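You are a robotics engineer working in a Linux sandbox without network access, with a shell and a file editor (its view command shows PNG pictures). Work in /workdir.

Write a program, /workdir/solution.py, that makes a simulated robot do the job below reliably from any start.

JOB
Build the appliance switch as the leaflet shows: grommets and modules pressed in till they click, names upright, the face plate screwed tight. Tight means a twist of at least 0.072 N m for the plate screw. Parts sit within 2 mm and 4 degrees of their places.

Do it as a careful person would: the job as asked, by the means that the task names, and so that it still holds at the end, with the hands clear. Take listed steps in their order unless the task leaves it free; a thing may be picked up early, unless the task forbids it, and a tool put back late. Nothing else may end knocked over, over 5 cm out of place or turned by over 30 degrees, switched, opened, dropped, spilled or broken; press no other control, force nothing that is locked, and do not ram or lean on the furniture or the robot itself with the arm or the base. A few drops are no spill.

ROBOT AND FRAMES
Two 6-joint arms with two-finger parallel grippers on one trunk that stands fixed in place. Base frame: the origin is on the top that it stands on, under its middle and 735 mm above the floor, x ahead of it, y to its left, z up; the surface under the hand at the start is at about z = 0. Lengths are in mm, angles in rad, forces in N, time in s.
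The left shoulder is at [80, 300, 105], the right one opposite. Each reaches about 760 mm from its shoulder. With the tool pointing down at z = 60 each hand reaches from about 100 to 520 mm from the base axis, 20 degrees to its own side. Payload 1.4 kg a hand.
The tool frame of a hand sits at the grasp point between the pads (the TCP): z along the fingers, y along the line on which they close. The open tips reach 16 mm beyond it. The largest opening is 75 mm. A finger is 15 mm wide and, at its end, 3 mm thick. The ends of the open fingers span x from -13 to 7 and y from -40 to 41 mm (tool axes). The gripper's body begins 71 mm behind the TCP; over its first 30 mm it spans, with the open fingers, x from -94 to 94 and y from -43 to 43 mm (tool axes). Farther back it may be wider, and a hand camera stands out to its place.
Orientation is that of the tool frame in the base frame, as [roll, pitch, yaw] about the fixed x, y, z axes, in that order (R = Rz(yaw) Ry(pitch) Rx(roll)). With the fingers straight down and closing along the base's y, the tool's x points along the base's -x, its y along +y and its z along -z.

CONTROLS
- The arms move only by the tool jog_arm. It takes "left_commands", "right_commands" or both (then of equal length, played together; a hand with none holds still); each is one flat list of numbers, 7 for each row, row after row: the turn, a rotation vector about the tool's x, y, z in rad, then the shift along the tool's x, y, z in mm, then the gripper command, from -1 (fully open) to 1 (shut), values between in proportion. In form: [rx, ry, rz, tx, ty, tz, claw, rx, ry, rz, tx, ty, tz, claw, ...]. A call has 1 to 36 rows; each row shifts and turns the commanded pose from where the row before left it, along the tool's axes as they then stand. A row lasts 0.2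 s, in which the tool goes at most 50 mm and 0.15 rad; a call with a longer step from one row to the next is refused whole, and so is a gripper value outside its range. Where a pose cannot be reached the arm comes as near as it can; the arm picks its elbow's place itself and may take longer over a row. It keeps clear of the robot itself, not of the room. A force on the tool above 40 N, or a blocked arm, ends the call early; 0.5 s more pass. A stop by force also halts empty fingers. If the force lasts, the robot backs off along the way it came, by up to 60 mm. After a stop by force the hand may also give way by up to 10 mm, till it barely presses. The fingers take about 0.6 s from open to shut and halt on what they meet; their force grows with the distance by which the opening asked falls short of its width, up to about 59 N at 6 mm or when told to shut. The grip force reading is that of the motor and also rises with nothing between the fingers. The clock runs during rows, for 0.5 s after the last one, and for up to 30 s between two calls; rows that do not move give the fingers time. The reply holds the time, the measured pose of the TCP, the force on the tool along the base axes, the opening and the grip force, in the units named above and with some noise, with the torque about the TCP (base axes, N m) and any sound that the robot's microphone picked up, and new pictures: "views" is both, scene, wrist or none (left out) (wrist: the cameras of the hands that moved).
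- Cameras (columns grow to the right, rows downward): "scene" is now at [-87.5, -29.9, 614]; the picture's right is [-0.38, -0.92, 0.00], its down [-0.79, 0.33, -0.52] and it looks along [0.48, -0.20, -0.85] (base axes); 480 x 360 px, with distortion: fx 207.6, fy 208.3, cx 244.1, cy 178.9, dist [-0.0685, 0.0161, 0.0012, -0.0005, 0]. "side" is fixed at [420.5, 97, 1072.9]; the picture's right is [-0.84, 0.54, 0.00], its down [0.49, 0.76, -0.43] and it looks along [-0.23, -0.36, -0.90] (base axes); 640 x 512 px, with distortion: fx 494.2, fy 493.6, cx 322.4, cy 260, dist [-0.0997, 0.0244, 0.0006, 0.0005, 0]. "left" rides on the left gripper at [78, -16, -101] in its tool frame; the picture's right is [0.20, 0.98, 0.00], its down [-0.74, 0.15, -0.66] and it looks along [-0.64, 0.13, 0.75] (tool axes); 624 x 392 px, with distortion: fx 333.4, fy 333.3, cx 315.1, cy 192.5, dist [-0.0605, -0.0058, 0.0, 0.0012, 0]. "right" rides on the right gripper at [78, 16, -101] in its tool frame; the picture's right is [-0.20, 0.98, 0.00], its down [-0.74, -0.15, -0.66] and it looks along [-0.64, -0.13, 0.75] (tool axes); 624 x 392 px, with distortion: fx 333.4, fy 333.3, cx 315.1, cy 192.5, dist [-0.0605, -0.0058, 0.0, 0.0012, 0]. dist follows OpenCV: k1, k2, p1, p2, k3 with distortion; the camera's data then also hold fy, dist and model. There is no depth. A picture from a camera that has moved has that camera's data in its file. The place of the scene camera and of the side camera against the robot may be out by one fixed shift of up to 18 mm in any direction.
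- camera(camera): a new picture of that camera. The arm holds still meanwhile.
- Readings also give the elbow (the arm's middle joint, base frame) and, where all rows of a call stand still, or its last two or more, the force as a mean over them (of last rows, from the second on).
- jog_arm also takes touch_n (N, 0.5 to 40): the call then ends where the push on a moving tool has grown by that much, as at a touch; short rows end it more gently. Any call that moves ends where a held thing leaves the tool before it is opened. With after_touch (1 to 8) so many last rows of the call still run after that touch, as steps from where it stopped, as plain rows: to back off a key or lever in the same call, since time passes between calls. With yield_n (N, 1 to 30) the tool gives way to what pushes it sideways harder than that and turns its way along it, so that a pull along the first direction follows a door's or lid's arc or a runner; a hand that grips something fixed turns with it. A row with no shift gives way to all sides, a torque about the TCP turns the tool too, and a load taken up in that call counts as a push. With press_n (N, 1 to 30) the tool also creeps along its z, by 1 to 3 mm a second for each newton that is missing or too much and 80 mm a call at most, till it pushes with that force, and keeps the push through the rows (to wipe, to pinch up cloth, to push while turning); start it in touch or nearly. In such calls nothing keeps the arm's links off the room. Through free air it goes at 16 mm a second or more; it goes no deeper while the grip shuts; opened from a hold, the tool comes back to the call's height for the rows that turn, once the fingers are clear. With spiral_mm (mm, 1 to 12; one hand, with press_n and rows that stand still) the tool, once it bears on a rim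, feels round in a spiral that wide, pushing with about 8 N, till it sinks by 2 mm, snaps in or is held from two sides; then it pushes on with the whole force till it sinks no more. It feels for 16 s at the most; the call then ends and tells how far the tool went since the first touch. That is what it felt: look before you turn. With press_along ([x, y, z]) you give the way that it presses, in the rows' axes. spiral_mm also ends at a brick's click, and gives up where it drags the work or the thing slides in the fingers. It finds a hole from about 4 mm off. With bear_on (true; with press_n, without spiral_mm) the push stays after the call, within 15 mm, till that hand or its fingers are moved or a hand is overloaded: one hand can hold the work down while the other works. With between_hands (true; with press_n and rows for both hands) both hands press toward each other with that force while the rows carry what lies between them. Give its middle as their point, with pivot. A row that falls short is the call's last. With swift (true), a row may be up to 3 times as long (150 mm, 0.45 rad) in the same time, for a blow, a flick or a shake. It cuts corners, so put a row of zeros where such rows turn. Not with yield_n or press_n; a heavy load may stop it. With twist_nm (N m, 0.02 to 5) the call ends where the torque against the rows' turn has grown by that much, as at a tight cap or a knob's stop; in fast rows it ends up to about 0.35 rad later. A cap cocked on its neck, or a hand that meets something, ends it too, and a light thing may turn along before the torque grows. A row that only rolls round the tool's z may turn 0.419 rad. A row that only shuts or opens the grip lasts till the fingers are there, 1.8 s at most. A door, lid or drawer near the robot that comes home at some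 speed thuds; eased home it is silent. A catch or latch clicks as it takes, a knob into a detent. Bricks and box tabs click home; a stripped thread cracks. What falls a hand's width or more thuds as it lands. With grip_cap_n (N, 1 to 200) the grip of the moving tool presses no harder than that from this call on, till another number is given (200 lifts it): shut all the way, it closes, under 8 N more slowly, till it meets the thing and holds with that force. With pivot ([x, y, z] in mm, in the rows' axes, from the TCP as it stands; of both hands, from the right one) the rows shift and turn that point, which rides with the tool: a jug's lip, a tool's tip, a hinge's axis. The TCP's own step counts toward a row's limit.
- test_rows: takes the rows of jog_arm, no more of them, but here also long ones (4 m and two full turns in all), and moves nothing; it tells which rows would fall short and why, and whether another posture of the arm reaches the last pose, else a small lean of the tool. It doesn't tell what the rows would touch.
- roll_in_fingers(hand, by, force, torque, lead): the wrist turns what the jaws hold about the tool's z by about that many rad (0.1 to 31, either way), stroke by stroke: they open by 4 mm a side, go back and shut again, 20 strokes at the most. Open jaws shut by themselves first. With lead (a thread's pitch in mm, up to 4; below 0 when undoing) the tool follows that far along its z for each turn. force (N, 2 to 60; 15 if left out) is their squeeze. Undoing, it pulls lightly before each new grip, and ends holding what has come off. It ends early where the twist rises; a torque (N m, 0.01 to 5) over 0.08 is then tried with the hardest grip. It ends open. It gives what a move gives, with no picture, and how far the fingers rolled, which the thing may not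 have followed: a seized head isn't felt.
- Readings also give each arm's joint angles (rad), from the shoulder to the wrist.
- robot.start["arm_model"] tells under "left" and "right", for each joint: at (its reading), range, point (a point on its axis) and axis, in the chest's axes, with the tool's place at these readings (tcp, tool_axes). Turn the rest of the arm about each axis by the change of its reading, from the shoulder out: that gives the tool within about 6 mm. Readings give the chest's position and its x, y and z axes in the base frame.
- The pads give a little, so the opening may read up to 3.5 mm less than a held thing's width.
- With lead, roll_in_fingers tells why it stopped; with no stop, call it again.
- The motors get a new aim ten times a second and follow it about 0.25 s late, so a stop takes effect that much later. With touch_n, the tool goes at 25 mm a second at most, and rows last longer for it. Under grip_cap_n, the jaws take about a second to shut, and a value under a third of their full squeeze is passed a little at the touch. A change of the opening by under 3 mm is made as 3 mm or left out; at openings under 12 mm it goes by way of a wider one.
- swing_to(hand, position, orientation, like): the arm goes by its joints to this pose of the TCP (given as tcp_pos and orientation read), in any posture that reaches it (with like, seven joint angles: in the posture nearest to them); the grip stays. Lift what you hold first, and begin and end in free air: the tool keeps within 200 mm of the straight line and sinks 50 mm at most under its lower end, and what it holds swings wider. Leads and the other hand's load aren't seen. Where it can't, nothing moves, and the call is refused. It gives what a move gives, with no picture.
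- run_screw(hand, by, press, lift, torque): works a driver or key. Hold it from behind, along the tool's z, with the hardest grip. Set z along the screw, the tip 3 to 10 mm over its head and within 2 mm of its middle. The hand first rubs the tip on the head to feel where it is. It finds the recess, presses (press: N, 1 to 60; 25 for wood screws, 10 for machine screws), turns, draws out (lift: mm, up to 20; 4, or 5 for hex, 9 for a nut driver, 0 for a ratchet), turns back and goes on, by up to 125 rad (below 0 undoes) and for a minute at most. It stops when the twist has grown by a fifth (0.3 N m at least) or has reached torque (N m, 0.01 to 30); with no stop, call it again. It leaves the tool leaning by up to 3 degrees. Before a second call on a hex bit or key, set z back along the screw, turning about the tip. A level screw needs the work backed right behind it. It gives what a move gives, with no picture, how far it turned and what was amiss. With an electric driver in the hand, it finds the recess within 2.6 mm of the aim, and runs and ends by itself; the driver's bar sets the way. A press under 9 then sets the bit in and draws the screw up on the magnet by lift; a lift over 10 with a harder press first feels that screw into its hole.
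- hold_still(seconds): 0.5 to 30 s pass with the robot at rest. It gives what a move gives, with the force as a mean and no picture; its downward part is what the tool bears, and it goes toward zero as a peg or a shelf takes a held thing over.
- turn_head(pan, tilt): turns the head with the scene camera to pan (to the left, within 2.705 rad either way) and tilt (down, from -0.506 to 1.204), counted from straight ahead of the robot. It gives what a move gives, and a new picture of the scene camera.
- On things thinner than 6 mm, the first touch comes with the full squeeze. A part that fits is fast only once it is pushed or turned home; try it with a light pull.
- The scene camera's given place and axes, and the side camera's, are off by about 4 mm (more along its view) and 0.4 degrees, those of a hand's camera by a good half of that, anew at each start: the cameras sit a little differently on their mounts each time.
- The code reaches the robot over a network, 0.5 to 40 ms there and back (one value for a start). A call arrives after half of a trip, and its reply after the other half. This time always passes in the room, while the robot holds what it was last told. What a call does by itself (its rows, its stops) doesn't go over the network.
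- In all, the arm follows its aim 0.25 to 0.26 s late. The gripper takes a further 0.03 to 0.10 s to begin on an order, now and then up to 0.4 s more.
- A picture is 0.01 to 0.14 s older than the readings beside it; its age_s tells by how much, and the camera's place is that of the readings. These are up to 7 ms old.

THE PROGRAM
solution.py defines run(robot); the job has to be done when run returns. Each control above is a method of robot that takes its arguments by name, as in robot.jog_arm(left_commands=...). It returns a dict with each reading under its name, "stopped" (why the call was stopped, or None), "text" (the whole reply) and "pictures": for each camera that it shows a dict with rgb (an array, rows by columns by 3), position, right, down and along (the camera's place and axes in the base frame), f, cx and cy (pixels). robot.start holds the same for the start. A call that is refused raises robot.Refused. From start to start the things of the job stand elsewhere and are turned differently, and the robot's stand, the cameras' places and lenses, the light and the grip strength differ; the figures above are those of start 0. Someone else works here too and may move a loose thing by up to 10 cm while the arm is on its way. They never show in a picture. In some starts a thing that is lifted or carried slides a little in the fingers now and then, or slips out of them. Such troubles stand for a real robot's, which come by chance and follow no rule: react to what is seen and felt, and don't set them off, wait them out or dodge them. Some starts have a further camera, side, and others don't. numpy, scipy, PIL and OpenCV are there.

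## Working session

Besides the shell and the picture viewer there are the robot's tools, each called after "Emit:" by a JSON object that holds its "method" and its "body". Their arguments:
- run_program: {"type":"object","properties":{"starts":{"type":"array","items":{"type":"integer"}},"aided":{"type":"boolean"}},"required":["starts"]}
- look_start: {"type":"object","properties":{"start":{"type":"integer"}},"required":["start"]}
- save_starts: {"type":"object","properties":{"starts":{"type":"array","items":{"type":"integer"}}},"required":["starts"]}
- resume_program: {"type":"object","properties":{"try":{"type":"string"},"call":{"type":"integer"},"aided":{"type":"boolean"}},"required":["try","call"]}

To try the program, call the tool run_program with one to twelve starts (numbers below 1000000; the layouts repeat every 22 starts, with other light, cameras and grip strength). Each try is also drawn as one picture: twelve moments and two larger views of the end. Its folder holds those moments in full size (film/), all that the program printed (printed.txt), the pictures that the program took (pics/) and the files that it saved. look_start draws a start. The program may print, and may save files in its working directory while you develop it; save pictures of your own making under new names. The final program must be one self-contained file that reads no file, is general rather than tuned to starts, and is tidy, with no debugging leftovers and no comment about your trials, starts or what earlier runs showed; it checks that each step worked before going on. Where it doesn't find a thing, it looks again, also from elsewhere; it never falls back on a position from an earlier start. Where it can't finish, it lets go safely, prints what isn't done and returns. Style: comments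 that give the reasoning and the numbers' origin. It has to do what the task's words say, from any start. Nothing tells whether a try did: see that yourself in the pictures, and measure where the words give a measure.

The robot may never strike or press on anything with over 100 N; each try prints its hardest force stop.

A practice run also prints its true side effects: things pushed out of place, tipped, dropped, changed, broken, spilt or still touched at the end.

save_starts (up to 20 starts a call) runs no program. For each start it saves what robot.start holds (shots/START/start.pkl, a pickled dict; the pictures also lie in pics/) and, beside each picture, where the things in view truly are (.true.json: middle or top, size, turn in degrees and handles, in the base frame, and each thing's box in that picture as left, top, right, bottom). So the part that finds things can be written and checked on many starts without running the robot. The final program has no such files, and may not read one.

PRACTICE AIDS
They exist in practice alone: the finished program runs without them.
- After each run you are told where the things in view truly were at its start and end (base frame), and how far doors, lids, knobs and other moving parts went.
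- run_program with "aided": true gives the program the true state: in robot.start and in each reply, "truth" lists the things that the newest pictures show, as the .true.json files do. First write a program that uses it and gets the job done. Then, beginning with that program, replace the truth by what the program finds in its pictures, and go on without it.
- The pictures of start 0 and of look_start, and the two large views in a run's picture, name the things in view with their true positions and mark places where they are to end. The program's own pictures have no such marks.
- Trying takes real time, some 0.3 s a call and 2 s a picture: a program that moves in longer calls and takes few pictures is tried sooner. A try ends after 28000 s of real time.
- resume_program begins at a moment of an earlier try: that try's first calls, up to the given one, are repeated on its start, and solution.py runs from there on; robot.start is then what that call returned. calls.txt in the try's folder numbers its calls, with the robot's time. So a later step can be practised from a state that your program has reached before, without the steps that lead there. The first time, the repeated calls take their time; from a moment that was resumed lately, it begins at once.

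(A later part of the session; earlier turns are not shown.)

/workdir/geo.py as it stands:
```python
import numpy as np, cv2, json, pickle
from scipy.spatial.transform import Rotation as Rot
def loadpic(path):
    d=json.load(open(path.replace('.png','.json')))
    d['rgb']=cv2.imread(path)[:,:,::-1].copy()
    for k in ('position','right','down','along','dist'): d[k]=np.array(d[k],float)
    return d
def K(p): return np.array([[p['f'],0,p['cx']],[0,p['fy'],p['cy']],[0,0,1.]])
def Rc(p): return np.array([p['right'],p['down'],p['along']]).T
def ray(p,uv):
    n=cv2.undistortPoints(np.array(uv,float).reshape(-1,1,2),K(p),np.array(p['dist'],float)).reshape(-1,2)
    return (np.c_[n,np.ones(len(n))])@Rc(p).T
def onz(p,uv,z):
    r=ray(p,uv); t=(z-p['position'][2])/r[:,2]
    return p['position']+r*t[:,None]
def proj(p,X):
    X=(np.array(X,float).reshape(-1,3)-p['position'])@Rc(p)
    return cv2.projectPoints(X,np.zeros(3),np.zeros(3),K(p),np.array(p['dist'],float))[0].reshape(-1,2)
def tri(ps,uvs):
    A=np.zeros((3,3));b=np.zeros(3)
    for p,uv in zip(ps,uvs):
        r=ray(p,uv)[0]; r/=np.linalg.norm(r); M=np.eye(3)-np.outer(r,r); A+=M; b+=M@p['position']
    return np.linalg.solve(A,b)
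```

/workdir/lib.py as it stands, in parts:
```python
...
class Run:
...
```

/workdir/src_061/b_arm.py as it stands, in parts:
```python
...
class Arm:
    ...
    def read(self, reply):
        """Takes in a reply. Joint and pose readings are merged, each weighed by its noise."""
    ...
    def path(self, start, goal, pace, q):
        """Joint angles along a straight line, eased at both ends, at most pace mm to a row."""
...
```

View /workdir/v/a.png

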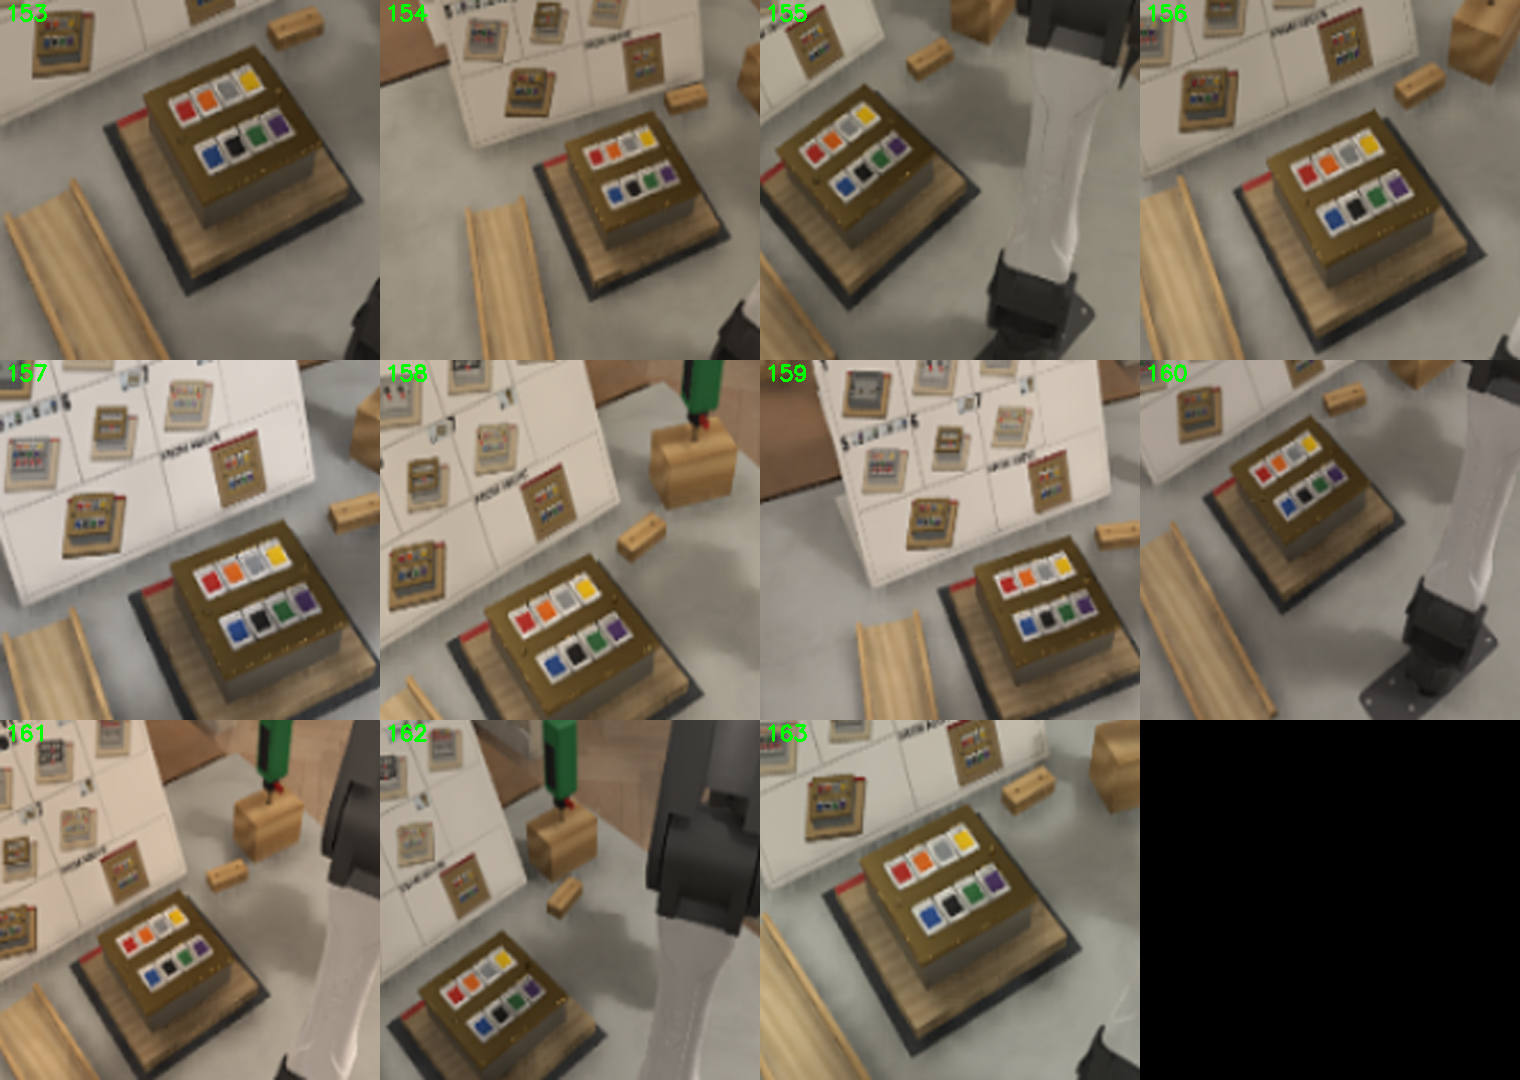

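```bash
cd /workdir && cp solution.py final_061.py
sed -n 58,90p src/a_geometry.py; cat src/d_shapes.py; cat src/c_vision.py
```

```text
    return pose((x, y, z)) @ T


def at_height(T, z):
    return moved(T, z=z - T[2, 3])


def yaw_of(T):
    return np.arctan2(T[1, 0], T[0, 0])


def tilt_of(T):
    return np.arccos(np.clip(T[2, 2], -1, 1))


def wrap(angle, period=2 * np.pi):
    return (angle + period / 2) % period - period / 2


def heading(angle):
    return np.array([np.cos(angle), np.sin(angle)])


def apart(A, B):
    """The distance of two poses, seen from above."""
    return np.linalg.norm(A[:2, 3] - B[:2, 3])


def hand_at(x, y, z, yaw, lean=0.0):
    """The tool pointing down, its camera looking along yaw; lean swings the tips that way."""
    return flat(x, y, z, yaw) @ pose(rotation=turn([0, np.pi - lean, 0]))


# ---------------------------------------------------------------------------------------------
# The things. Sizes are measured from close pictures. Each frame lies in the middle of the thing's
# underside, with x toward the leaflet's top; the box's lies on the table under it.
# ---------------------------------------------------------------------------------------------

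FLOOR, LEDGE, RIM = 22.0, 48.0, 60.0        # heights in the box
THICK = 8.0                                 # of yokes and plate
RAILS = 18.0                                # the height at which they are laid out
ROWS = (32.0, -32.0)                        # x of the top and the bottom row
WINDOWS = (40.5, 13.5, -13.5, -40.5)        # y of a row's places, left to right
HOLES = ((12.0, 28.0), (12.0, -28.0))       # for the grommets
POSTS = (60.3, -60.3)                       # y of the screws' posts and of the pins
BEZEL = (17.0, 28.6)                        # a module's white part, over its foot
FLANGE = (7.0, 16.0)                        # a grommet's wide part, over its foot
TIPS = 15.5                                 # the fingertips' reach beyond the TCP


def box_shape():
    box = Shape()
    box.rectangle(0, 0, 2, 114.9, 114.9, 10)                    # mat
    box.rectangle(0, 0, 20, 100, 100, 8)                        # board
    box.line((88, -100, 20), (88, 100, 20), 24)                 # red stripe
    for height, half in ((20, 69.65), (59.6, 69.65), (59.6, 67.3)):
        box.rectangle(0, 0, height, half, half, 8)              # walls
    box.block((-100, 100), (-100, 100), (2, 20))
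    box.block((-67.3, 67.3), (-67.3, 67.3), (20, FLOOR))
    for side, (x, y), post in zip((1, -1), HOLES, POSTS):
        box.circle(x, y, FLOOR, 10, 20)
        box.circle(0, post, RIM, 5.1, 12)
        box.line((-67.3, 54.6 * side, 47.8), (67.3, 54.6 * side, 47.8), 18)
        wall = (67.3 * side, 69.65 * side)
        box.block((-69.65, 69.65), wall, (20, 59.6))
        box.block(wall, (-69.65, 69.65), (20, 59.6))
        box.block((-67.3, 67.3), (54.6 * side, 67.3 * side), (45.8, 47.8))
    return box


def frame_shape(half_x, half_y, windows, window_half, hole):
    """A flat part with windows in a line and a hole at each end."""
    frame = Shape()
    for height in (0.3, THICK - 0.3):                           # the edges are slightly rounded
        frame.rectangle(0, 0, height, half_x, half_y, 8)
        for x, y in windows:
            frame.rectangle(x, y, height, *window_half, 7)
    for y in POSTS:
        frame.circle(0, y, THICK - 0.3, hole, 8)
    for axis, half in enumerate((half_x, half_y)):
        middles = sorted({window[axis] for window in windows})
        ends = [-half] + [m + s * window_half[axis] for m in middles for s in (-1, 1)] + [half]
        for bar in zip(ends[::2], ends[1::2]):
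            spans = [(-half_x, half_x), (-half_y, half_y), (0.3, THICK - 0.3)]
            spans[axis] = bar
            frame.block(*spans)
    return frame


def module_shape():
    module, (low, high) = Shape(), BEZEL
    for height in BEZEL:
        module.rectangle(0, 0, height, 19.05, 12.3, 6)
    module.rectangle(0, 0, 0, 17.1, 10.85, 6)
    for a, b in itertools.product((-1, 1), repeat=2):
        module.line((17.1 * a, 10.85 * b, 0), (17.1 * a, 10.85 * b, low), 3)
    # The rocker lies flat at first and then rises toward the name. On the side that faces the
    # camera its outline is where it meets the bezel, on the other side it is its upper edge.
    crest = [(-14, high + 1.5), (-3.5, high + 1.5), (6.2, high + 4.9)]
    for side in (-1, 1):
        module.line((-14, 9.1 * side, high), (6.2, 9.1 * side, high), 4, facing=(0, side, 0))
        for (x0, z0), (x1, z1) in zip(crest, crest[1:]):
            module.line((x0, 9.1 * side, z0), (x1, 9.1 * side, z1), 2, 1, facing=(0, -side, 0))
    for (x, z), side in ((crest[0], -1), (crest[2], 1)):
        module.line((x, -9.1, high), (x, 9.1, high), 3, facing=(side, 0, 0))
        module.line((x, -9.1, z), (x, 9.1, z), 3, facing=(-side, 0, 0))
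    module.block((-19.05, 19.05), (-12.3, 12.3), BEZEL)
    module.block((-17.1, 17.1), (-10.85, 10.85), (0, low))
    module.block((0, 6.2), (-9.1, 9.1), (high, high + 3.5))
    return module


def grommet_shape():
    grommet, (low, high) = Shape(), FLANGE
    grommet.circle(0, 0, high, 6.8, 12)                         # bore
    grommet.circle(0, 0, high, 11.02, 24)                       # top, chamfered
    grommet.circle(0, 0, 13.8, 12.91, 24)
    grommet.circle(0, 0, low, 12.91, 24, front_only=True)
    grommet.circle(0, 0, 0, 9.43, 16, front_only=True)          # stem
    for k, (radius, top) in itertools.product(range(4), ((11.6, high), (12.9, 13.8))):
        half = np.array([radius / np.sqrt(2)] * 2 + [(top - low) / 2])
        grommet.blocks.append((flat(0, 0, (top + low) / 2, k * np.pi / 8), half))
    return grommet


def screw_shape():
    """The outline between the fingers, for a camera on its y side: the sides of the shank, the near
    edge of the foot and the far edge of the head."""
    screw, angles = Shape(), np.linspace(-0.7, 0.7, 7)
    for side in (-1, 1):
        screw.line((2.4 * side, 0, 0), (2.4 * side, 0, 13), 6, 1)
    out = np.c_[np.sin(angles), np.cos(angles), np.zeros(7)]
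    for radius, height in ((2.2, 0.6), (-2.9, 20)):
        screw.add(radius * out + [0, 0, height], np.cross([0, 0, 1], out))
    screw.block((-1.5, 1.5), (-1.5, 1.5), (0, 16))
    return screw


def cuboid_shape(half_x, half_y, height):
    cuboid = Shape()
    for z in (0.2, height - 0.2):
        cuboid.rectangle(0, 0, z, half_x, half_y, 6)
    for x, y in itertools.product((-half_x, half_x), (-half_y, half_y)):
        cuboid.line((x, y, 0), (x, y, height), round(height / 10))
    cuboid.block((-half_x, half_x), (-half_y, half_y), (0, height))
    return cuboid


def finger_edges(opening, eye):
    """The fingers' outlines in the tool's frame. The inner one shows only from beside it."""
    fingers = Shape()
    for side in (-1, 1):
        tip, nail, knee, root, far_tip, far_root = (np.array([
            (5.02, 0.05, 14.59), (5.9, 2.7, 14.68), (6.21, 7.55, -13.25), (6.38, 25.51, -56.35),
            (-7.86, -0.18, 11.97), (-49.33, 2.12, -36.19)]) + [0, opening / 2, 0]) * [1, side, 1]
        fingers.line(tip, nail, 1, 0.5)
        fingers.line(nail, knee, 6)
        fingers.line(knee, root, 8, 3)
        if side * (tip[1] - eye[1]) > 8:
            fingers.line(tip, far_tip, 2)
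            fingers.line(far_tip, far_root, 10, 3)
    return fingers


def hand_hulls(opening):
    """Convex pieces that enclose the fingers and their carriage, in the tool's frame."""
    hulls = [list(itertools.product((-90, -5), (-62, 62), (-75, -60)))]
    # Cuts through a finger: its far side (x), its thickness (y) and where the cut lies (z).
    cuts = ((-7, 2.9, TIPS), (-30, 7.6, -13.3), (-70, 25.5, -56.4), (-70, 25.5, -71))
    for side, pair in itertools.product((-1, 1), zip(cuts, cuts[1:])):
        hulls.append([(x, side * (opening / 2 + y), z) for far, thick, z in pair
                      for x in (6.3, far) for y in (0, thick)])
    return hulls


@lru_cache
def hand_points(opening):
    """Points on the fingers and on the gripper's body with its camera, in the tool's frame."""
    body = list(itertools.product((-94, 105), (-58, 58), (-140, -71)))
    return np.vstack([np.linspace(a, b, 10) for hull in hand_hulls(opening)[1:] + [body]
                      for a, b in itertools.combinations(hull, 2)])


BOX = box_shape()
YOKE = frame_shape(24, 65.5, [(0, y) for y in WINDOWS], (17.4, 11.4), 2.4)
PLATE = frame_shape(73, 73, [(x, 0) for x in ROWS], (19.8, 53.5), 2.7)
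MODULE = module_shape()
GROMMET = grommet_shape()
SCREW = screw_shape()
BLOCK = cuboid_shape(15, 35, 20)            # the screws stand in it
STAND = cuboid_shape(35, 52.5, 70)          # the driver stands in it


# ---------------------------------------------------------------------------------------------
# Seeing: shapes are lists of edge points, laid over a picture and fitted to its edges
# ---------------------------------------------------------------------------------------------

class Shape:
    """Points on a thing's edges with the edges' directions, and the blocks that may hide them."""

    def __init__(self, *parts):
        self.points, self.along, self.facing = (np.zeros((0, 3)) for _ in range(3))
        self.blocks = []                            # (pose, half size)
        for shape, T in parts:
            self.add(apply(T, shape.points), shape.along @ T[:3, :3].T, shape.facing @ T[:3, :3].T)
            self.blocks += [(T @ B, half) for B, half in shape.blocks]

    def add(self, points, along, facing=(0, 0, 0)):
        self.points = np.vstack([self.points, points])
        self.along = np.vstack([self.along, np.broadcast_to(along, points.shape)])
        self.facing = np.vstack([self.facing, np.broadcast_to(facing, points.shape)])

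    def line(self, a, b, count, trim=1.5, facing=(0, 0, 0)):
        """The ends are left out: corners are rounded and blurred."""
        a, b = np.array(a, float), np.array(b, float)
        length = np.linalg.norm(b - a)
        way, piece = (b - a) / length, (length - 2 * trim) / count
        self.add(a + np.outer(trim + (np.arange(count) + 0.5) * piece, way), way * piece, facing)

    def rectangle(self, x, y, z, half_x, half_y, spacing):
        corners = [(x + a * half_x, y + b * half_y, z) for a, b in ((-1, -1), (1, -1), (1, 1), (-1, 1))]
        for a, b, half in zip(corners, corners[1:] + corners[:1], (half_x, half_y) * 2):
            self.line(a, b, max(2, round(2 * half / spacing)))

    def circle(self, x, y, z, radius, count, front_only=False):
        angle = np.arange(count) * 2 * np.pi / count
        out = np.c_[np.cos(angle), np.sin(angle), np.zeros(count)]
        self.add(np.array([x, y, z]) + radius * out, np.cross([0, 0, 0.3 * radius], out), out * front_only)

    def block(self, xs, ys, zs):
        spans = np.array([xs, ys, zs], float)
        self.blocks.append((pose(spans.mean(1)), abs(spans[:, 1] - spans[:, 0]) / 2))

    def hides(self, points, eye):
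        """Which points lie behind a block. Blocks are taken 0.15 mm smaller to spare their edges."""
        hidden = np.zeros(len(points), bool)
        for B, half in self.blocks:
            back = inverse(B)
            start = apply(back, points)
            ray = apply(back, eye) - start + 1e-9
            a, b = (0.15 - half - start) / ray, (half - 0.15 - start) / ray
            hidden |= np.maximum(np.minimum(a, b).max(1), 0) < np.minimum(np.maximum(a, b).min(1), 1)
        return hidden

    def seen_from(self, eye):
        return ~self.hides(self.points, eye) & (((eye - self.points) * self.facing).sum(1) >= 0)


class View:
    """A picture, the camera's pose, and what stands in front of the things."""

    def __init__(self, picture, camera):
        self.image = picture["rgb"].astype(np.float32) / 255
        self.focal = np.array([picture["f"], picture.get("fy", picture["f"])])
        self.centre = np.array([picture["cx"], picture["cy"]])
        self.lens = np.array(picture.get("dist", np.zeros(5)), float)
        self.camera = camera
        self.free = np.ones(self.image.shape[:2], np.uint8)

    def pixels(self, points):
        """Where points given in the camera's frame show (OpenCV's lens model)."""
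        xy = points[..., :2] / np.maximum(points[..., 2:], 1.0)
        x, y = xy[..., :1], xy[..., 1:]
        r2 = np.minimum(x * x + y * y, 2.5)         # the model folds back far outside the picture
        k1, k2, p1, p2, k3 = self.lens
        skew = np.concatenate([2 * p1 * x * y + p2 * (r2 + 2 * x * x),
                               p1 * (r2 + 2 * y * y) + 2 * p2 * x * y], -1)
        return (xy * (1 + r2 * (k1 + r2 * (k2 + r2 * k3))) + skew) * self.focal + self.centre

    def project(self, points):
        return self.pixels(apply(inverse(self.camera), points))

    def cover(self, points, margin=3):
        """Marks the outline of these points, grown by margin pixels, as not to be used."""
        hull = cv2.convexHull(np.clip(self.project(points), -3000, 3000).round().astype(np.int32))
        cv2.fillConvexPoly(self.free, hull, 0)
        cv2.polylines(self.free, [hull], True, 0, 2 * margin)

    def show_brass(self):
        """Redraws the picture with brass light and all that is grey dark, the fingers included.
        The ratio of yellow to blue is free of the shades and highlights that hide brass's outline."""
        logs = np.log(cv2.GaussianBlur(self.image, (0, 0), 0.6) + 0.02)
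        yellow = cv2.morphologyEx(logs[..., :2].mean(2) - logs[..., 2], cv2.MORPH_CLOSE, np.ones((5, 5), np.uint8))
        self.image = np.dstack([np.clip(yellow - np.percentile(yellow, 25), 0, 0.4) + 0.3] * 3).astype(np.float32)
        self.free[:] = 1

    def is_free(self, pixels, border=3):
        u, v = np.moveaxis(np.clip(pixels, -1, 9999).round().astype(int), -1, 0)
        rows, columns = self.free.shape
        inside = (u >= border) & (u < columns - border) & (v >= border) & (v < rows - border)
        return inside & (self.free[v * inside, u * inside] > 0)

    def sample(self, pixels):
        grid = pixels.reshape(len(pixels), -1, 2).astype(np.float32)
        values = cv2.remap(self.image, grid, None, cv2.INTER_CUBIC, borderMode=cv2.BORDER_REPLICATE)
        return values.reshape(*pixels.shape[:-1], 3)

    def colours(self, points):
        """The colours at those of the points that show."""
        pixels = self.project(points)
        return self.sample(pixels)[self.is_free(pixels)]

    def visible(self, shape, T, front=None):
        """The numbers of the shape's points that show, with the shape at T."""
        eye, points = self.camera[:3, 3], apply(T, shape.points)
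        shown = self.is_free(self.project(points)) & shape.seen_from(apply(inverse(T), eye))
        if front is not None:
            shown &= ~front.hides(points, eye)
        return np.nonzero(shown)[0]

    def edges(self, points, along, reach):
        """For each edge point: the normal, the nearest clear edge within reach pixels along that
        normal, and that edge's contrast."""
        pixels = self.project(points)
        tangent = self.project(points + along / 2) - self.project(points - along / 2)
        normal = tangent[:, ::-1] * [1, -1] / (np.linalg.norm(tangent, axis=1, keepdims=True) + 1e-9)
        steps = np.arange(-reach - 1.5, reach + 1.51, 0.5)
        profile = self.sample(pixels[:, None, None] + normal[:, None, None] * steps[:, None, None]
                              + tangent[:, None, None] * np.linspace(-0.4, 0.4, 5)[:, None]).mean(2)
        slope = np.linalg.norm(profile[:, 2:] - profile[:, :-2], axis=2)
        peak = (slope[:, 1:-1] > slope[:, :-2]) & (slope[:, 1:-1] >= slope[:, 2:])
        contrast = peak * slope[:, 1:-1] / (np.linalg.norm(profile[:, 2:-2], axis=2) + 0.1)
        steps = steps[2:-2]
        best = (np.minimum(contrast, 0.2) * np.exp(-0.5 * (steps / (0.6 * reach)) ** 2)).argmax(1)
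        each = np.arange(len(points))
        a, b, c = (slope[each, best + k] for k in range(3))
        shift = steps[best] + 0.25 * (a - c) / np.minimum(a - 2 * b + c, -1e-6)   # parabola's top
        return normal, pixels + normal * np.clip(shift, -reach, reach)[:, None], contrast[each, best]


class Fit:
    """A shape fitted to a view's edges, starting from a guess.

    spread holds the guess's standard deviations (three shifts, three turns, the shape's axes).
    The result: pose; known, the inverse covariance that the edges alone give; shown, the share of
    the shape's edge points that are in view; match, the share of those that lie on an edge.
    """

    def __init__(self, view, shape, guess, spread, reaches=(6, 4, 3, 2), front=None):
        self.pose, self.known, self.match = guess, np.zeros((6, 6)), 0.0
        prior = np.diag(1 / np.square(spread))
        nudges = np.array([0.01] * 3 + [1e-4] * 3)
        for reach in reaches:
            shown = view.visible(shape, self.pose, front)
            eye = apply(inverse(self.pose), view.camera[:3, 3])
            self.shown = len(shown) / max(1, shape.seen_from(eye).sum())
            if len(shown) < 6:
                self.match = 0.0
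                return
            points = shape.points[shown]
            normal, found, contrast = view.edges(apply(self.pose, points),
                                                 shape.along[shown] @ self.pose[:3, :3].T, reach)

            def misses(T):
                return ((view.project(apply(T, points)) - found) * normal).sum(1)

            for _ in range(3):
                miss = misses(self.pose)
                J = np.transpose([misses(self.pose @ from_step(step)) - miss
                                  for step in np.diag(nudges)]) / nudges
                # An edge is good to about 0.4 px; faint and far-off ones count for less.
                weight = np.clip((contrast - 0.015) / 0.08, 0, 1) / (1 + (miss / (0.2 * reach)) ** 2) / 0.4 ** 2
                self.known = J.T @ (J * weight[:, None])
                pull = J.T @ (weight * miss) + prior @ to_step(inverse(guess) @ self.pose)
                self.pose = self.pose @ from_step(-np.linalg.solve(self.known + prior, pull))
            self.match = np.mean((abs(misses(self.pose)) < 0.9) & (contrast > 0.025))


def search(view, shape, around, radius, yaws, cell=1.5, count=1, least=0.15):
    """Tries the shape at all places within radius of a pose, in that pose's plane, and turned by
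    all yaws. Gives the best places' (score, pose), where 1 is an edge under every point.

    The picture is redrawn as seen from above for each height at which the shape has level edges.
    Edge directions are kept as complex numbers of twice their angle, so that dark-to-light and
    light-to-dark agree and crossing edges count against a place.
    """
    level = abs(shape.along[:, 2]) < 0.3 * np.linalg.norm(shape.along, axis=1)
    points, along = shape.points[level], shape.along[level]
    heights = np.round(points[:, 2] / cell) * cell
    rim, half = int(np.linalg.norm(points[:, :2], axis=1).max() / cell) + 1, int(radius / cell)
    steps, size = np.arange(-half - rim, half + rim + 1) * cell, 2 * half + 1
    fields = {}
    for height in set(heights):
        pixels = view.project(apply(around, np.stack(np.broadcast_arrays(steps[:, None], steps, height), -1)))
        top = cv2.GaussianBlur(np.sqrt(np.maximum(view.sample(pixels), 0)), (0, 0), 0.7)
        slope = (cv2.Sobel(top, -1, 0, 1) + 1j * cv2.Sobel(top, -1, 1, 0)).astype(np.complex64)
        field = (slope ** 2).sum(2) / ((abs(slope) ** 2).sum(2) + 0.15 ** 2) * view.is_free(pixels)
        fields[height] = ndimage.gaussian_filter(field, 0.6)
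    eye = apply(inverse(around), view.camera[:3, 3])
    scores = np.zeros((len(yaws), size, size), np.float32)
    for score, yaw in zip(scores, yaws):
        seen = shape.seen_from(apply(flat(yaw=-yaw), eye))[level]
        cells = np.round(apply(flat(yaw=yaw), points[seen])[:, :2] / cell).astype(int) + rim
        phases = -np.exp(-2j * (np.arctan2(along[seen, 1], along[seen, 0]) + yaw)) / seen.sum()
        for (i, j), height, phase in zip(cells, heights[seen], phases.astype(np.complex64)):
            score += (fields[height][i:i + size, j:j + size] * phase).real
    best = scores.max(0)
    peaks = np.argwhere((best == ndimage.maximum_filter(best, int(16 / cell) | 1)) & (best > least))
    return [(best[i, j], around @ flat((i - half) * cell, (j - half) * cell, 0, yaws[scores[:, i, j].argmax()]))
            for i, j in sorted(peaks, key=lambda peak: -best[tuple(peak)])[:count]]
```

```bash
cd /workdir && cat lib.py t13.py | head -90; python3 - <<'E'
import pickle
L=pickle.load(open('runs/059_start147/log.pkl','rb'))
import pprint; pprint.pprint(L['start']['arm_model']['right'])
E
cat runs/059_start147/printed.txt; grep -n -B2 -A12 "== tap" runs/059_start147/notes.txt | cut -c1-200; grep -l "out of reach" runs/*/printed.txt
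```

```text
import glob as _g
for _f in sorted(_g.glob('/workdir/src/[a-z]_*.py')): exec(compile(open(_f).read(),_f,'exec'))
import pickle,time,json
np.set_printoptions(suppress=True,precision=2,linewidth=200)
def draw(view,shape,T,sc=2,im=None,col=(0,255,0),front=None):
    if im is None:
        im=(view.image[:,:,::-1]*255).astype(np.uint8).copy(); im[view.free==0]=im[view.free==0]//2+np.array([60,0,0],np.uint8)
        im=cv2.resize(im,None,fx=sc,fy=sc,interpolation=cv2.INTER_CUBIC)
    if shape is None: return im
    i=view.visible(shape,T,front)
    a=view.project(apply(T,shape.points[i]+shape.along[i]*.3));b=view.project(apply(T,shape.points[i]-shape.along[i]*.3))
    for p,q in zip(a,b): cv2.line(im,tuple((((p+.5)*sc-.5)*16).astype(int)),tuple((((q+.5)*sc-.5)*16).astype(int)),col,1,cv2.LINE_AA,4)
    return im
def tile(ims,cols,fn):
    ims=list(ims)
    h=max(i.shape[0] for i in ims); w=max(i.shape[1] for i in ims)
    ims=[cv2.copyMakeBorder(i,0,h-i.shape[0],0,w-i.shape[1],0) for i in ims]
    while len(ims)%cols: ims.append(ims[0]*0)
    cv2.imwrite(fn,np.vstack([np.hstack(ims[r:r+cols]) for r in range(0,len(ims),cols)]))
class Fake:
    def __init__(s,start): s.start=start; s.pic=start['pictures']['right']
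    def camera(s,camera): return {'pictures':{'right':s.pic}}
import glob,os
from geo import loadpic
class Run:
    def __init__(s,d):
        s.d=d if '/' in d else sorted(glob.glob(f'/workdir/runs/{d}*'))[-1]; s.__dict__.update(pickle.load(open(s.d+'/log.pkl','rb')))
    def file(s,n):
        v=s.views[n]; fs=[f for f in sorted(glob.glob(f"{s.d}/pics/*_{v['side']}.png"),key=lambda f:int(os.path.basename(f).split('_')[0])) ]
        return fs[v['k']-1+len(fs)-max(w['k'] for w in s.views if w['side']==v['side'])]
    def view(s,n):
        d=s.views[n]; v=View(loadpic(s.file(n)),d['camera']); v.q=d['q']; v.tool=d['tool']; v.opening=d['opening']; v.box=d['box']
        for h in hand_hulls(d['opening']): v.cover(apply(d['tool'],h))
        return v
def bundle(obs,mk,d,free,rounds=(3,2,2,1.5)):
    """obs: list of [view, guess, spread, front]; mk(d)->Shape"""
    d=dict(d); Ts=[o[1] for o in obs]
    for reach in rounds:
        sh=mk(d); ms=[]
        for o,T in zip(obs,Ts):
            i=o[0].visible(sh,T,o[3]); ms.append((i,*o[0].edges(apply(T,sh.points[i]),sh.along[i]@T[:3,:3].T,reach)))
        for it in range(3):
            sh=mk(d); shs=[mk({**d,k:d[k]+.01}) for k in free]; nf=len(free); N=nf+6*len(obs); A=1e-3*np.eye(N); b=np.zeros(N); rs=[]
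            for k,(o,T,(i,n,m,c)) in enumerate(zip(obs,Ts,ms)):
                f=lambda T,P:((o[0].project(apply(T,P[i]))-m)*n).sum(1)
                r=f(T,sh.points); J=np.zeros((len(r),nf+6)); ix=np.r_[:nf,nf+6*k:nf+6*k+6]
                for a,s2 in enumerate(shs): J[:,a]=(f(T,s2.points)-r)/.01
                for a,e in enumerate([.01]*3+[1e-4]*3): J[:,nf+a]=(f(T@from_step(np.eye(6)[a]*e),sh.points)-r)/e
                w=np.clip((c-.015)/.08,0,1)/(1+(r/(.2*reach))**2)/.16; A[np.ix_(ix,ix)]+=J.T@(J*w[:,None]); b[ix]+=J.T@(w*r); rs.append((i,r))
                p=1/np.square(o[2]); A[ix[nf:],ix[nf:]]+=p; b[ix[nf:]]+=p*to_step(inverse(o[1])@T)
            x=-np.linalg.solve(A,b)
            for a,k in enumerate(free): d[k]+=x[a]
            Ts=[T@from_step(x[nf+6*k:nf+6*k+6]) for k,T in enumerate(Ts)]
    print({k:round(float(d[k]),2) for k in free},'median miss',np.median(abs(np.concatenate([r for i,r in rs]))).round(2))
    return d,Ts
def sheet(obs,Ts,sh,fn,sc,size,cols,n):
    ims=[]
    for o,T in list(zip(obs,Ts))[::max(1,len(obs)//n)][:n]:
        im=draw(o[0],sh,T,sc,front=o[3]); c=o[0].project(apply(T,sh.points)).mean(0)*sc; ims.append(cv2.getRectSubPix(im,size,(round(c[0]),round(c[1]))))
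    tile(ims,cols,fn)
def s6(d): return (np.asarray(d)*[1,1,1,1e3,1e3,1e3]).round(1)
from lib import *
import sys
def truth_at(r,n):
    c=r.views[n]['call']; t=r.log[c-1][2].get('truth') or []
    return t['things'] if isinstance(t,dict) else t
NM={'oven':'oven','hob':'hob','hood':'hood','boiling':'tap','fridge':'fridge','freezer':'freezer','dishwasher':'dishes','wine':'wine'}
if __name__=='__main__':
  out=[]
  for d in sorted(glob.glob('runs/024_start*'))+sorted(glob.glob('runs/023_start*')):
    r=Run(d)
    for n in range(8,min(len(r.views),125)):
        tt=[x for x in truth_at(r,n) if 'switch module' in x['name'] and x['foot_top_z'][0]<2]
        if not tt or (n>17 and n%2): continue
        v=r.view(n); sh=v.box@inverse(flat(355,-295))
        for x in tt:
            T=sh@flat(*x['centre'][:2],0,np.radians(x['yaw']+90))
            px=v.project(apply(T,(0,0,28)))
            if not v.is_free(px[None])[0]: continue
            if np.linalg.norm(v.camera[:3,3]-T[:3,3])>420: continue
            f=MODULES.fit(v,T)
            if f.match<.8 or f.shown<.6: continue
            c=rocker_colour(v,f.pose)
            if c is None: continue
            high=BEZEL[1]
            faces=[np.median(v.colours(apply(f.pose,[(xx+dx,y,high+z) for dx in(-1.5,1.5) for y in(-5,0,5)])),0) for xx,z in((-9,1.5),(1,3))]
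            ends=[v.colours(apply(f.pose,[(xx,y,high) for y in range(-9,10,3)])) for xx in(-16.5,17)]
            out.append((d,n,NM[x['name'].split()[0]],c,faces,ends,np.linalg.norm(v.camera[:3,3]-T[:3,3])))
    print(d,len(out),flush=True)
  pickle.dump(out,open('col.pkl','wb'))
{'at': [-1.08367, 0.38188, 0.0, 1.3994, 1.35647, 1.58598, -1.07984],
 'axis': [[0.0, 0.0, 1.0],
          [0.8837, 0.468, 0.0],
          [0.0, 0.0, 0.0],
          [0.8837, 0.468, 0.0],
          [0.8837, 0.468, 0.0],
          [-0.468, 0.8837, -0.0037],
          [-0.0117, -0.0104, -0.9999]],
 'point': [[60.0, -300.0, -40.9],
           [69.4, -317.7, 0.0],
           [69.4, -317.7, 0.0],
           [115.4, -404.6, 245.0],
           [233.4, -627.4, 252.5],
           [252.0, -662.6, 178.6],
           [233.1, -628.1, 143.2]],
 'range': [[-2.58309, 3.01942],
           [-1.53589, 2.05949],
           [0.0, 0.0],
           [0.03491, 3.05433],
           [-1.53589, 1.53589],
           [0.03491, 3.10669],
           [-2.05949, 2.05949]],
 'slides': [False, False, False, False, False, False, False],
 'tcp': [187.6, -629.2, 12.7],
 'tool_axes': [[-0.9999, 0.004, 0.0117],
               [0.0038, 0.9999, -0.0104],
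               [-0.0117, -0.0104, -0.9999]]}
tap module: the module is not where it was seen
tap module: the module is not where it was seen
tap module: the module is out of reach
tap module: the module is out of reach
tap module: the module is out of reach
tap module: the module is out of reach
tap module: the module is out of reach
tap module: the module is out of reach
tap module: the module is out of reach
tap module: the module is out of reach
tap module: the module is out of reach
tap module: the module is out of reach
Stopped: tap module: given up. Not done: tap module, hood module, hob module, oven module, wine module, dishes module, freezer module, fridge module, face plate, left screw, right screw, tightening.
103-[177 v53 281s]   see_box [0.96] [-0.2 -0.3 -0.   6.4  0.1 -1.9]
104-[177 v53 281s]   sits True 0.98/0.8 [ 0.1  0.  -0.2  2.1  8.3  0.6]
105:[177 v53 281s] == tap module call 177
106-[178 v53 281s]   plan_grasp [ 193. -366.   -0.] yaw -93 z [ 0. -0. -1.] aside 0 open 52 room 21.7
107-[181 v54 291s]   !! confirm the module is not where it was seen
108-[202 v54 294s]   plan_grasp [ 141. -344.    0.] yaw -92 z [-0.    0.39 -0.92] aside 0 open 52 room 19.3
109-[204 v55 298s]   !! confirm the module is not where it was seen
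110-[481 v55 301s]   !! plan_grasp the module is out of reach
111-[756 v55 362s]   !! plan_grasp the module is out of reach
112-[1031 v55 424s]   !! plan_grasp the module is out of reach
113-[1306 v55 486s]   !! plan_grasp the module is out of reach
114-[1581 v55 548s]   !! plan_grasp the module is out of reach
115-[1856 v55 608s]   !! plan_grasp the module is out of reach
116-[2131 v55 671s]   !! plan_grasp the module is out of reach
117-[2406 v55 733s]   !! plan_grasp the module is out of reach
runs/004_start0/printed.txt
runs/008_start0/printed.txt
runs/011_start0/printed.txt
runs/013_start0/printed.txt
runs/014_start0/printed.txt
runs/014_start2/printed.txt
runs/017_start2/printed.txt
runs/024_start16/printed.txt
runs/024_start18/printed.txt
runs/028_start42/printed.txt
runs/028_start47/printed.txt
runs/034_start77/printed.txt
runs/034_start80/printed.txt
runs/034_start83/printed.txt
runs/039_start105/printed.txt
runs/046_start127/printed.txt
runs/050_start118/printed.txt
runs/053_start127/printed.txt
runs/059_start147/printed.txt
runs/059_start149/printed.txt
```

```bash
cd /workdir && cat > t116.py <<'E'
from lib import *
for d in ['059_start147','046_start127','053_start127','039_start105','034_start77','034_start80','034_start83','050_start118']:
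    try: r=Run(d)
    except Exception as e: print(d,e); continue
    ax=r.start['arm_model']['right']['point'][0][:2]
    seen={}
    for i,(n,k,rep) in enumerate(r.log):
        t=rep.get('truth') or []; t=t['things'] if isinstance(t,dict) else t
        for x in t:
            if 'module' in x['name'] or 'grommet' in x['name']:
                rr=np.hypot(*(np.array(x['centre'][:2])-ax))
                if rr<125: 
                    key=(x['name'],tuple(x['centre']))
                    if key not in seen: seen[key]=1; print(d,ax,i,x['name'],x['centre'],x['yaw'],round(rr))
    print(open(f'runs/{d}/printed.txt').read()[-300:])
E
python3 t116.py
```

```text
059_start147 [60.0, -300.0] 179 boiling tap switch module [150.0, -339.0, 17.0] -93.0 98
059_start147 [60.0, -300.0] 181 boiling tap switch module [132.0, -331.0, 17.0] -93.0 78
module is out of reach
tap module: the module is out of reach
tap module: the module is out of reach
Stopped: tap module: given up. Not done: tap module, hood module, hob module, oven module, wine module, dishes module, freezer module, fridge module, face plate, left screw, right screw, tightening.

hood module: a pose on the way is out of reach
left screw: it keeps standing on the rim
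left screw: it keeps standing on the rim
left screw: it keeps standing on the rim
left screw: it keeps standing on the rim
left screw: it keeps standing on the rim
The switch is built.

d module: a pose on the way is out of reach
hood module: a pose on the way is out of reach
hood module: a pose on the way is out of reach
hood module: a pose on the way is out of reach
hood module: a pose on the way is out of reach
hood module: a pose on the way is out of reach
The switch is built.

hood module: a pose on the way is out of reach
dishes module: from close by, the module has another colour
dishes module: the module is not where it was seen
The switch is built.

freezer module: the module is not where it was seen
left screw: stopped in row 33 (right hand): the force on the tool passed its limit at 72 N (the readings are from after the stop); the commanded pose is now the measured one
right screw: a pose was out of reach
The switch is built.

034_start80 [60.0, -300.0] 0 boiling tap switch module [172.0, -332.0, 17.0] -84.0 116
034_start80 [60.0, -300.0] 185 boiling tap switch module [141.0, -289.0, 17.0] -89.0 82
module is out of reach
tap module: the module is out of reach
tap module: the module is out of reach
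Stopped: tap module: given up. Not done: tap module, hood module, hob module, oven module, wine module, dishes module, freezer module, fridge module, face plate, left screw, right screw, tightening.

hood module: a pose on the way is out of reach
hood module: a pose on the way is out of reach
left screw: the twist does not rise
The switch is built.

the rim
right screw: it keeps standing on the rim
right screw: it keeps standing on the rim
right screw: it keeps standing on the rim
right screw: it keeps standing on the rim
Stopped: right screw: given up. Not done: right screw, tightening.
The hand could not be withdrawn: a pose was out of reach
```

```bash
cd /workdir && python3 - <<'E'
import pickle,collections
L=pickle.load(open('runs/059_start147/log.pkl','rb'))
print(L['log'][210])
E
sed -n 170,200p runs/061_start152/calls.txt; ls runs/061_start152/pics | sed -n 100,140p; ls -la runs/059_start147 runs/059_start147/pics | head -30
```

```text
('test_rows', {}, {'stopped': None, 'right hand would fall short': "row 4, 5, 6, 7, 8, 9, 10, 11, 12 (row 4: the arm would meet the robot's body; short by 3.0 mm and 0.035 rad; no clear posture reaches the last pose from here)", 'truth': [{'name': 'grid yoke', 'centre': [323.0, -295.0, 52.0], 'size': [131.0, 48.0, 8.0], 'yaw': -90.0, 'tilt': 0, 'foot_top_z': [48.0, 56.0]}, {'name': 'grid yoke', 'centre': [387.0, -295.0, 52.0], 'size': [131.0, 48.0, 8.0], 'yaw': -90.0, 'tilt': 0, 'foot_top_z': [48.0, 56.0]}, {'name': 'face plate', 'centre': [315.0, -89.0, 22.0], 'size': [146.0, 146.0, 8.0], 'yaw': -84.0, 'tilt': 0, 'foot_top_z': [18.0, 26.0]}, {'name': 'cable grommet', 'centre': [367.0, -267.0, 23.0], 'size': [26.0, 26.0, 16.0], 'yaw': -163.0, 'tilt': 0, 'foot_top_z': [15.0, 31.0]}, {'name': 'cable grommet', 'centre': [367.0, -323.0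, 23.0], 'size': [26.0, 26.0, 16.0], 'yaw': 34.0, 'tilt': 0, 'foot_top_z': [15.0, 31.0]}, {'name': 'oven switch module', 'centre': [316.0, -501.0, 17.0], 'size': [24.0, 38.0, 35.0], 'yaw': -84.0, 'tilt': 0, 'foot_top_z': [0.0, 35.0]}, {'name': 'hob switch module', 'centre': [180.0, -590.0, 17.0], 'size': [24.0, 38.0, 35.0], 'yaw': -105.0, 'tilt': 0, 'foot_top_z': [0.0, 35.0]}, {'name': 'hood switch module', 'centre': [277.0, -665.0, 17.0], 'size': [24.0, 38.0, 35.0], 'yaw': -88.0, 'tilt': 0, 'foot_top_z': [0.0, 35.0]}, {'name': 'boiling tap switch module', 'centre': [132.0, -331.0, 17.0], 'size': [24.0, 38.0, 35.0], 'yaw': -93.0, 'tilt': 0, 'foot_top_z': [0.0, 35.0]}, {'name': 'fridge switch module', 'centre': [113.0, -583.0, 17.0], 'size': [24.0, 38.0, 35.0], 'yaw': -108.0, 'tilt': 0, 'foot_top_z': [0.0, 35.0]}, {'name': 'freezer switch module', 'centre': [177.0, -486.0, 17.0], 'size': [24.0, 38.0, 35.0], 'yaw': -90.0, 'tilt': 0, 'foot_top_z': [0.0, 35.0]}, {'name': 'dishwasher switch module', 'centre': [290.0, -557.0, 17.0], 'size': [24.0, 38.0, 35.0], 'yaw': -111.0, 'tilt': 0, 'foot_top_z': [0.0, 35.0]}, {'name': 'wine cooler switch module', 'centre': [284.0, -443.0, 17.0], 'size': [24.0, 38.0, 35.0], 'yaw': -93.0, 'tilt': 0, 'foot_top_z': [0.0, 35.0]}, {'name': 'leg socket', 'centre': [356.0, 243.0, 28.0], 'size': [58.0, 58.0, 44.0], 'yaw': -90.0, 'tilt': 0, 'foot_top_z': [6.0, 50.0]}, {'name': 'levelling foot', 'centre': [465.0, 243.0, 21.0], 'size': [58.0, 58.0, 42.0], 'yaw': -90.0, 'tilt': 0, 'foot_top_z': [0.0, 42.0]}, {'name': 'socket block', 'centre': [310.0, 243.0, 9.0], 'size': [66.0, 160.0, 18.0], 'yaw': -90.0, 'tilt': 0, 'foot_top_z': [0.0, 18.0]}]})
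170 289.6 s camera
171 291.1 s jog_arm
172 292.0 s jog_arm
173 292.9 s jog_arm
174 293.9 s jog_arm
175 294.8 s jog_arm
176 294.8 s camera
177 296.3 s jog_arm
178 297.6 s jog_arm
179 298.3 s swing_to
180 298.3 s camera
181 302.3 s jog_arm
182 302.3 s camera
183 305.4 s jog_arm
184 305.4 s camera
185 308.3 s jog_arm
186 308.3 s camera
187 311.1 s jog_arm
188 313.8 s jog_arm
189 316.6 s jog_arm
190 316.6 s camera
191 318.3 s jog_arm
192 318.3 s camera
193 319.5 s jog_arm
194 320.6 s jog_arm
195 321.8 s jog_arm
196 323.0 s jog_arm
197 324.1 s jog_arm
198 325.2 s jog_arm
199 326.0 s swing_to
200 326.0 s camera
167_right.png
169_right.json
169_right.png
175_right.json
175_right.png
182_right.json
182_right.png
184_right.json
184_right.png
188_right.json
188_right.png
196_right.json
196_right.png
198_right.json
198_right.png
200_right.json
200_right.png
207_right.json
207_right.png
211_right.json
211_right.png
213_right.json
213_right.png
215_right.json
215_right.png
218_right.json
218_right.png
222_right.json
222_right.png
224_right.json
224_right.png
233_right.json
233_right.png
236_right.json
236_right.png
238_right.json
238_right.png
242_right.json
242_right.png
250_right.json
250_right.png
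runs/059_start147:
total 9288
drwxr-xr-x   2 agent agent    4096 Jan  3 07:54 .
drwxr-xr-x 245 agent agent   12288 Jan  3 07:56 ..
-rw-r--r--   1 agent agent   66469 Jan  1  1970 calls.txt
-rw-r--r--   1 agent agent 1313058 Jan  1  1970 film.png
-rw-r--r--   1 agent agent 7932767 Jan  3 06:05 log.pkl
-rw-r--r--   1 agent agent    7487 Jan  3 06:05 notes.txt
-rw-r--r--   1 agent agent     685 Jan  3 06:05 printed.txt
-rw-r--r--   1 agent agent  103194 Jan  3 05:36 solution.py
-rw-r--r--   1 agent agent   55838 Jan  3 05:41 states.pklls: cannot access 'runs/059_start147/pics': No such file or directory
```

```bash
cd /workdir && python3 - <<'E'
import pickle,collections,re
L=pickle.load(open('runs/059_start147/log.pkl','rb'))
c=collections.Counter()
for n,k,r in L['log'][204:481]:
    if n=='test_rows':
        c[re.sub(r'short by [^;)]*','',r.get('right hand would fall short','OK'))]+=1
for k,v in c.most_common(): print(v,k)
E
python3 - <<'E'
import cv2,numpy as np,glob,os
fs=sorted(glob.glob('/workdir/runs/061_start152/pics/*_right.png'),key=lambda f:int(os.path.basename(f).split('_')[0]))
print([os.path.basename(f)[:3] for f in fs[54:80]])
ims=[cv2.imread(f) for f in fs[57:69]]
cv2.imwrite('/workdir/v/a.png',np.vstack([np.hstack(ims[i:i+3]) for i in (0,3,6,9)]))
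E
```

```text
34 row 4, 5, 6, 7, 8, 9, 10, 11, 12 (row 4: the arm would meet the robot's body; ; no clear posture reaches the last pose from here)
32 row 5, 6, 7, 9, 10, 11, 12 (row 5: the arm would meet the robot's body; ; no clear posture reaches the last pose from here)
28 row 5, 6, 7, 8, 9, 10, 11, 12 (row 5: the arm would meet the robot's body; ; no clear posture reaches the last pose from here)
22 row 4, 5, 6, 7, 8, 10, 11, 12 (row 4: the arm would meet the robot's body; ; no clear posture reaches the last pose from here)
14 row 4, 5, 6, 7, 9, 10, 11, 12 (row 4: the arm would meet the robot's body; ; no clear posture reaches the last pose from here)
14 row 5, 6, 7, 8, 10, 11, 12 (row 5: the arm would meet the robot's body; ; no clear posture reaches the last pose from here)
10 row 5, 6, 9, 10, 11, 12 (row 5: the arm would meet the robot's body; ; no clear posture reaches the last pose from here)
10 row 5, 6, 9, 11, 12 (row 5: the arm would meet the robot's body; ; no clear posture reaches the last pose from here)
8 row 4, 6, 7, 8, 10, 11, 12 (row 4: the arm would meet the robot's body; ; no clear posture reaches the last pose from here)
6 row 4, 5, 6, 9, 10, 11, 12 (row 4: the arm would meet the robot's body; ; no clear posture reaches the last pose from here)
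6 row 5, 6, 7, 9, 10, 11 (row 5: the arm would meet the robot's body; ; no clear posture reaches the last pose from here)
6 row 5, 6, 9, 10, 11, 12 (row 5: the arm would meet the robot's body; ; no clear posture reaches the last pose from here; it does with the tool turned by [0.035, 0.524, 0.035] rad about the base axes)
6 row 5, 6, 7, 8, 9, 10, 11, 12 (row 5: the arm would meet the robot's body; ; no clear posture reaches the last pose from here; it does with the tool turned by [0.052, 0.506, -0.122] rad about the base axes)
4 row 5, 6, 8, 9, 11, 12 (row 5: the arm would meet the robot's body; ; no clear posture reaches the last pose from here)
4 row 5, 6 (row 5: the arm would meet the robot's body; ; no clear posture reaches the last pose from here)
4 row 5, 6, 7, 8, 10, 11, 12 (row 5: the arm would meet the robot's body; ; no clear posture reaches the last pose from here; it does with the tool turned by [0.035, 0.524, -0.07] rad about the base axes)
4 row 6 (row 6: the arm would meet the robot's body; ; no clear posture reaches the last pose from here; it does with the tool turned by [0.017, 0.262, 0.052] rad about the base axes)
2 row 5, 6, 9, 12 (row 5: the arm would meet the robot's body; ; no clear posture reaches the last pose from here)
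2 row 5, 6, 10, 11, 12 (row 5: the arm would meet the robot's body; ; no clear posture reaches the last pose from here)
2 row 5, 6, 7, 10, 11, 12 (row 5: the arm would meet the robot's body; ; no clear posture reaches the last pose from here)
2 row 4, 6, 7, 10, 11, 12 (row 4: the arm would meet the robot's body; ; no clear posture reaches the last pose from here)
2 row 5, 6, 7, 9, 10, 11, 12 (row 5: the arm would meet the robot's body; ; no clear posture reaches the last pose from here; it does with the tool turned by [0.401, 0.332, 0.0] rad about the base axes)
2 row 5, 6, 12 (row 5: the arm would meet the robot's body; ; no clear posture reaches the last pose from here)
2 row 5, 12 (row 5: the arm would meet the robot's body; ; no clear posture reaches the last pose from here)
2 row 4, 6, 7 (row 4: the arm would meet the robot's body; ; no clear posture reaches the last pose from here)
2 row 5, 6, 9, 11, 12 (row 5: the arm would meet the robot's body; ; no clear posture reaches the last pose from here; it does with the tool turned by [0.035, 0.506, 0.122] rad about the base axes)
2 row 4, 6, 7, 8, 10, 11 (row 4: the arm would meet the robot's body; ; no clear posture reaches the last pose from here)
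2 row 5, 6, 7, 9, 10, 11, 12 (row 5: the arm would meet the robot's body; ; no clear posture reaches the last pose from here; it does with the tool turned by [0.035, 0.524, -0.017] rad about the base axes)
2 row 4, 5, 6, 7, 9, 10, 11, 12 (row 4: the arm would meet the robot's body; ; no clear posture reaches the last pose from here; it does with the tool turned by [0.035, 0.524, -0.017] rad about the base axes)
2 row 5, 12 (row 5: the arm would meet the robot's body; ; no clear posture reaches the last pose from here; it does with the tool turned by [0.017, 0.244, 0.087] rad about the base axes)
2 row 5, 6, 7, 10, 11, 12 (row 5: the arm would meet the robot's body; ; no clear posture reaches the last pose from here; it does with the tool turned by [0.035, 0.524, 0.035] rad about the base axes)
2 row 5, 6, 7, 8, 10, 11, 12 (row 5: the arm would meet the robot's body; ; no clear posture reaches the last pose from here; it does with the tool turned by [0.052, 0.524, -0.07] rad about the base axes)
2 row 3, 5, 9, 11, 12 (row 3: the arm would meet the robot's body; ; no clear posture reaches the last pose from here)
2 row 5, 6, 11, 12 (row 5: the arm would meet the robot's body; ; no clear posture reaches the last pose from here)
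2 row 5 (row 5: the arm would meet the robot's body; ; no clear posture reaches the last pose from here)
2 row 5, 6, 8, 9, 11, 12 (row 5: the arm would meet the robot's body; ; no clear posture reaches the last pose from here; it does with the tool turned by [0.035, 0.506, 0.122] rad about the base axes)
2 row 4, 5, 6, 8, 9, 10, 11 (row 4: the arm would meet the robot's body; ; no clear posture reaches the last pose from here)
2 row 5, 6, 9, 11, 12 (row 5: the arm would meet the robot's body; ; no clear posture reaches the last pose from here; it does with the tool turned by [0.017, 0.262, 0.052] rad about the base axes)
2 row 4, 6, 7, 10, 11 (row 4: the arm would meet the robot's body; ; no clear posture reaches the last pose from here)
2 row 5, 6, 7, 10, 11, 12 (row 5: the arm would meet the robot's body; ; no clear posture reaches the last pose from here; it does with the tool turned by [0.035, 0.524, -0.017] rad about the base axes)
2 row 6, 7, 10, 11, 12 (row 6: the arm would meet the robot's body; ; no clear posture reaches the last pose from here; it does with the tool turned by [0.017, 0.262, 0.017] rad about the base axes)
2 row 5, 7, 9, 11, 12 (row 5: the arm would meet the robot's body; ; no clear posture reaches the last pose from here)
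2 row 5 (row 5: the arm would meet the robot's body; ; no clear posture reaches the last pose from here; it does with the tool turned by [0.017, 0.244, 0.087] rad about the base axes)
2 row 5, 6, 8 (row 5: the arm would meet the robot's body; ; no clear posture reaches the last pose from here)
2 row 6, 8, 10, 11, 12 (row 6: the arm would meet the robot's body; ; no clear posture reaches the last pose from here)
2 row 4, 5, 6, 8, 9, 10 (row 4: the arm would meet the robot's body; ; no clear posture reaches the last pose from here)
2 row 4, 5, 6, 9 (row 4: the arm would meet the robot's body; ; no clear posture reaches the last pose from here)
2 row 6 (row 6: the arm would meet the robot's body; ; another posture of the arm reaches the last pose)
['200', '207', '211', '213', '215', '218', '222', '224', '233', '236', '238', '242', '250', '252', '254', '256', '258', '261', '263', '265', '267', '269', '271', '275', '277', '279']
```

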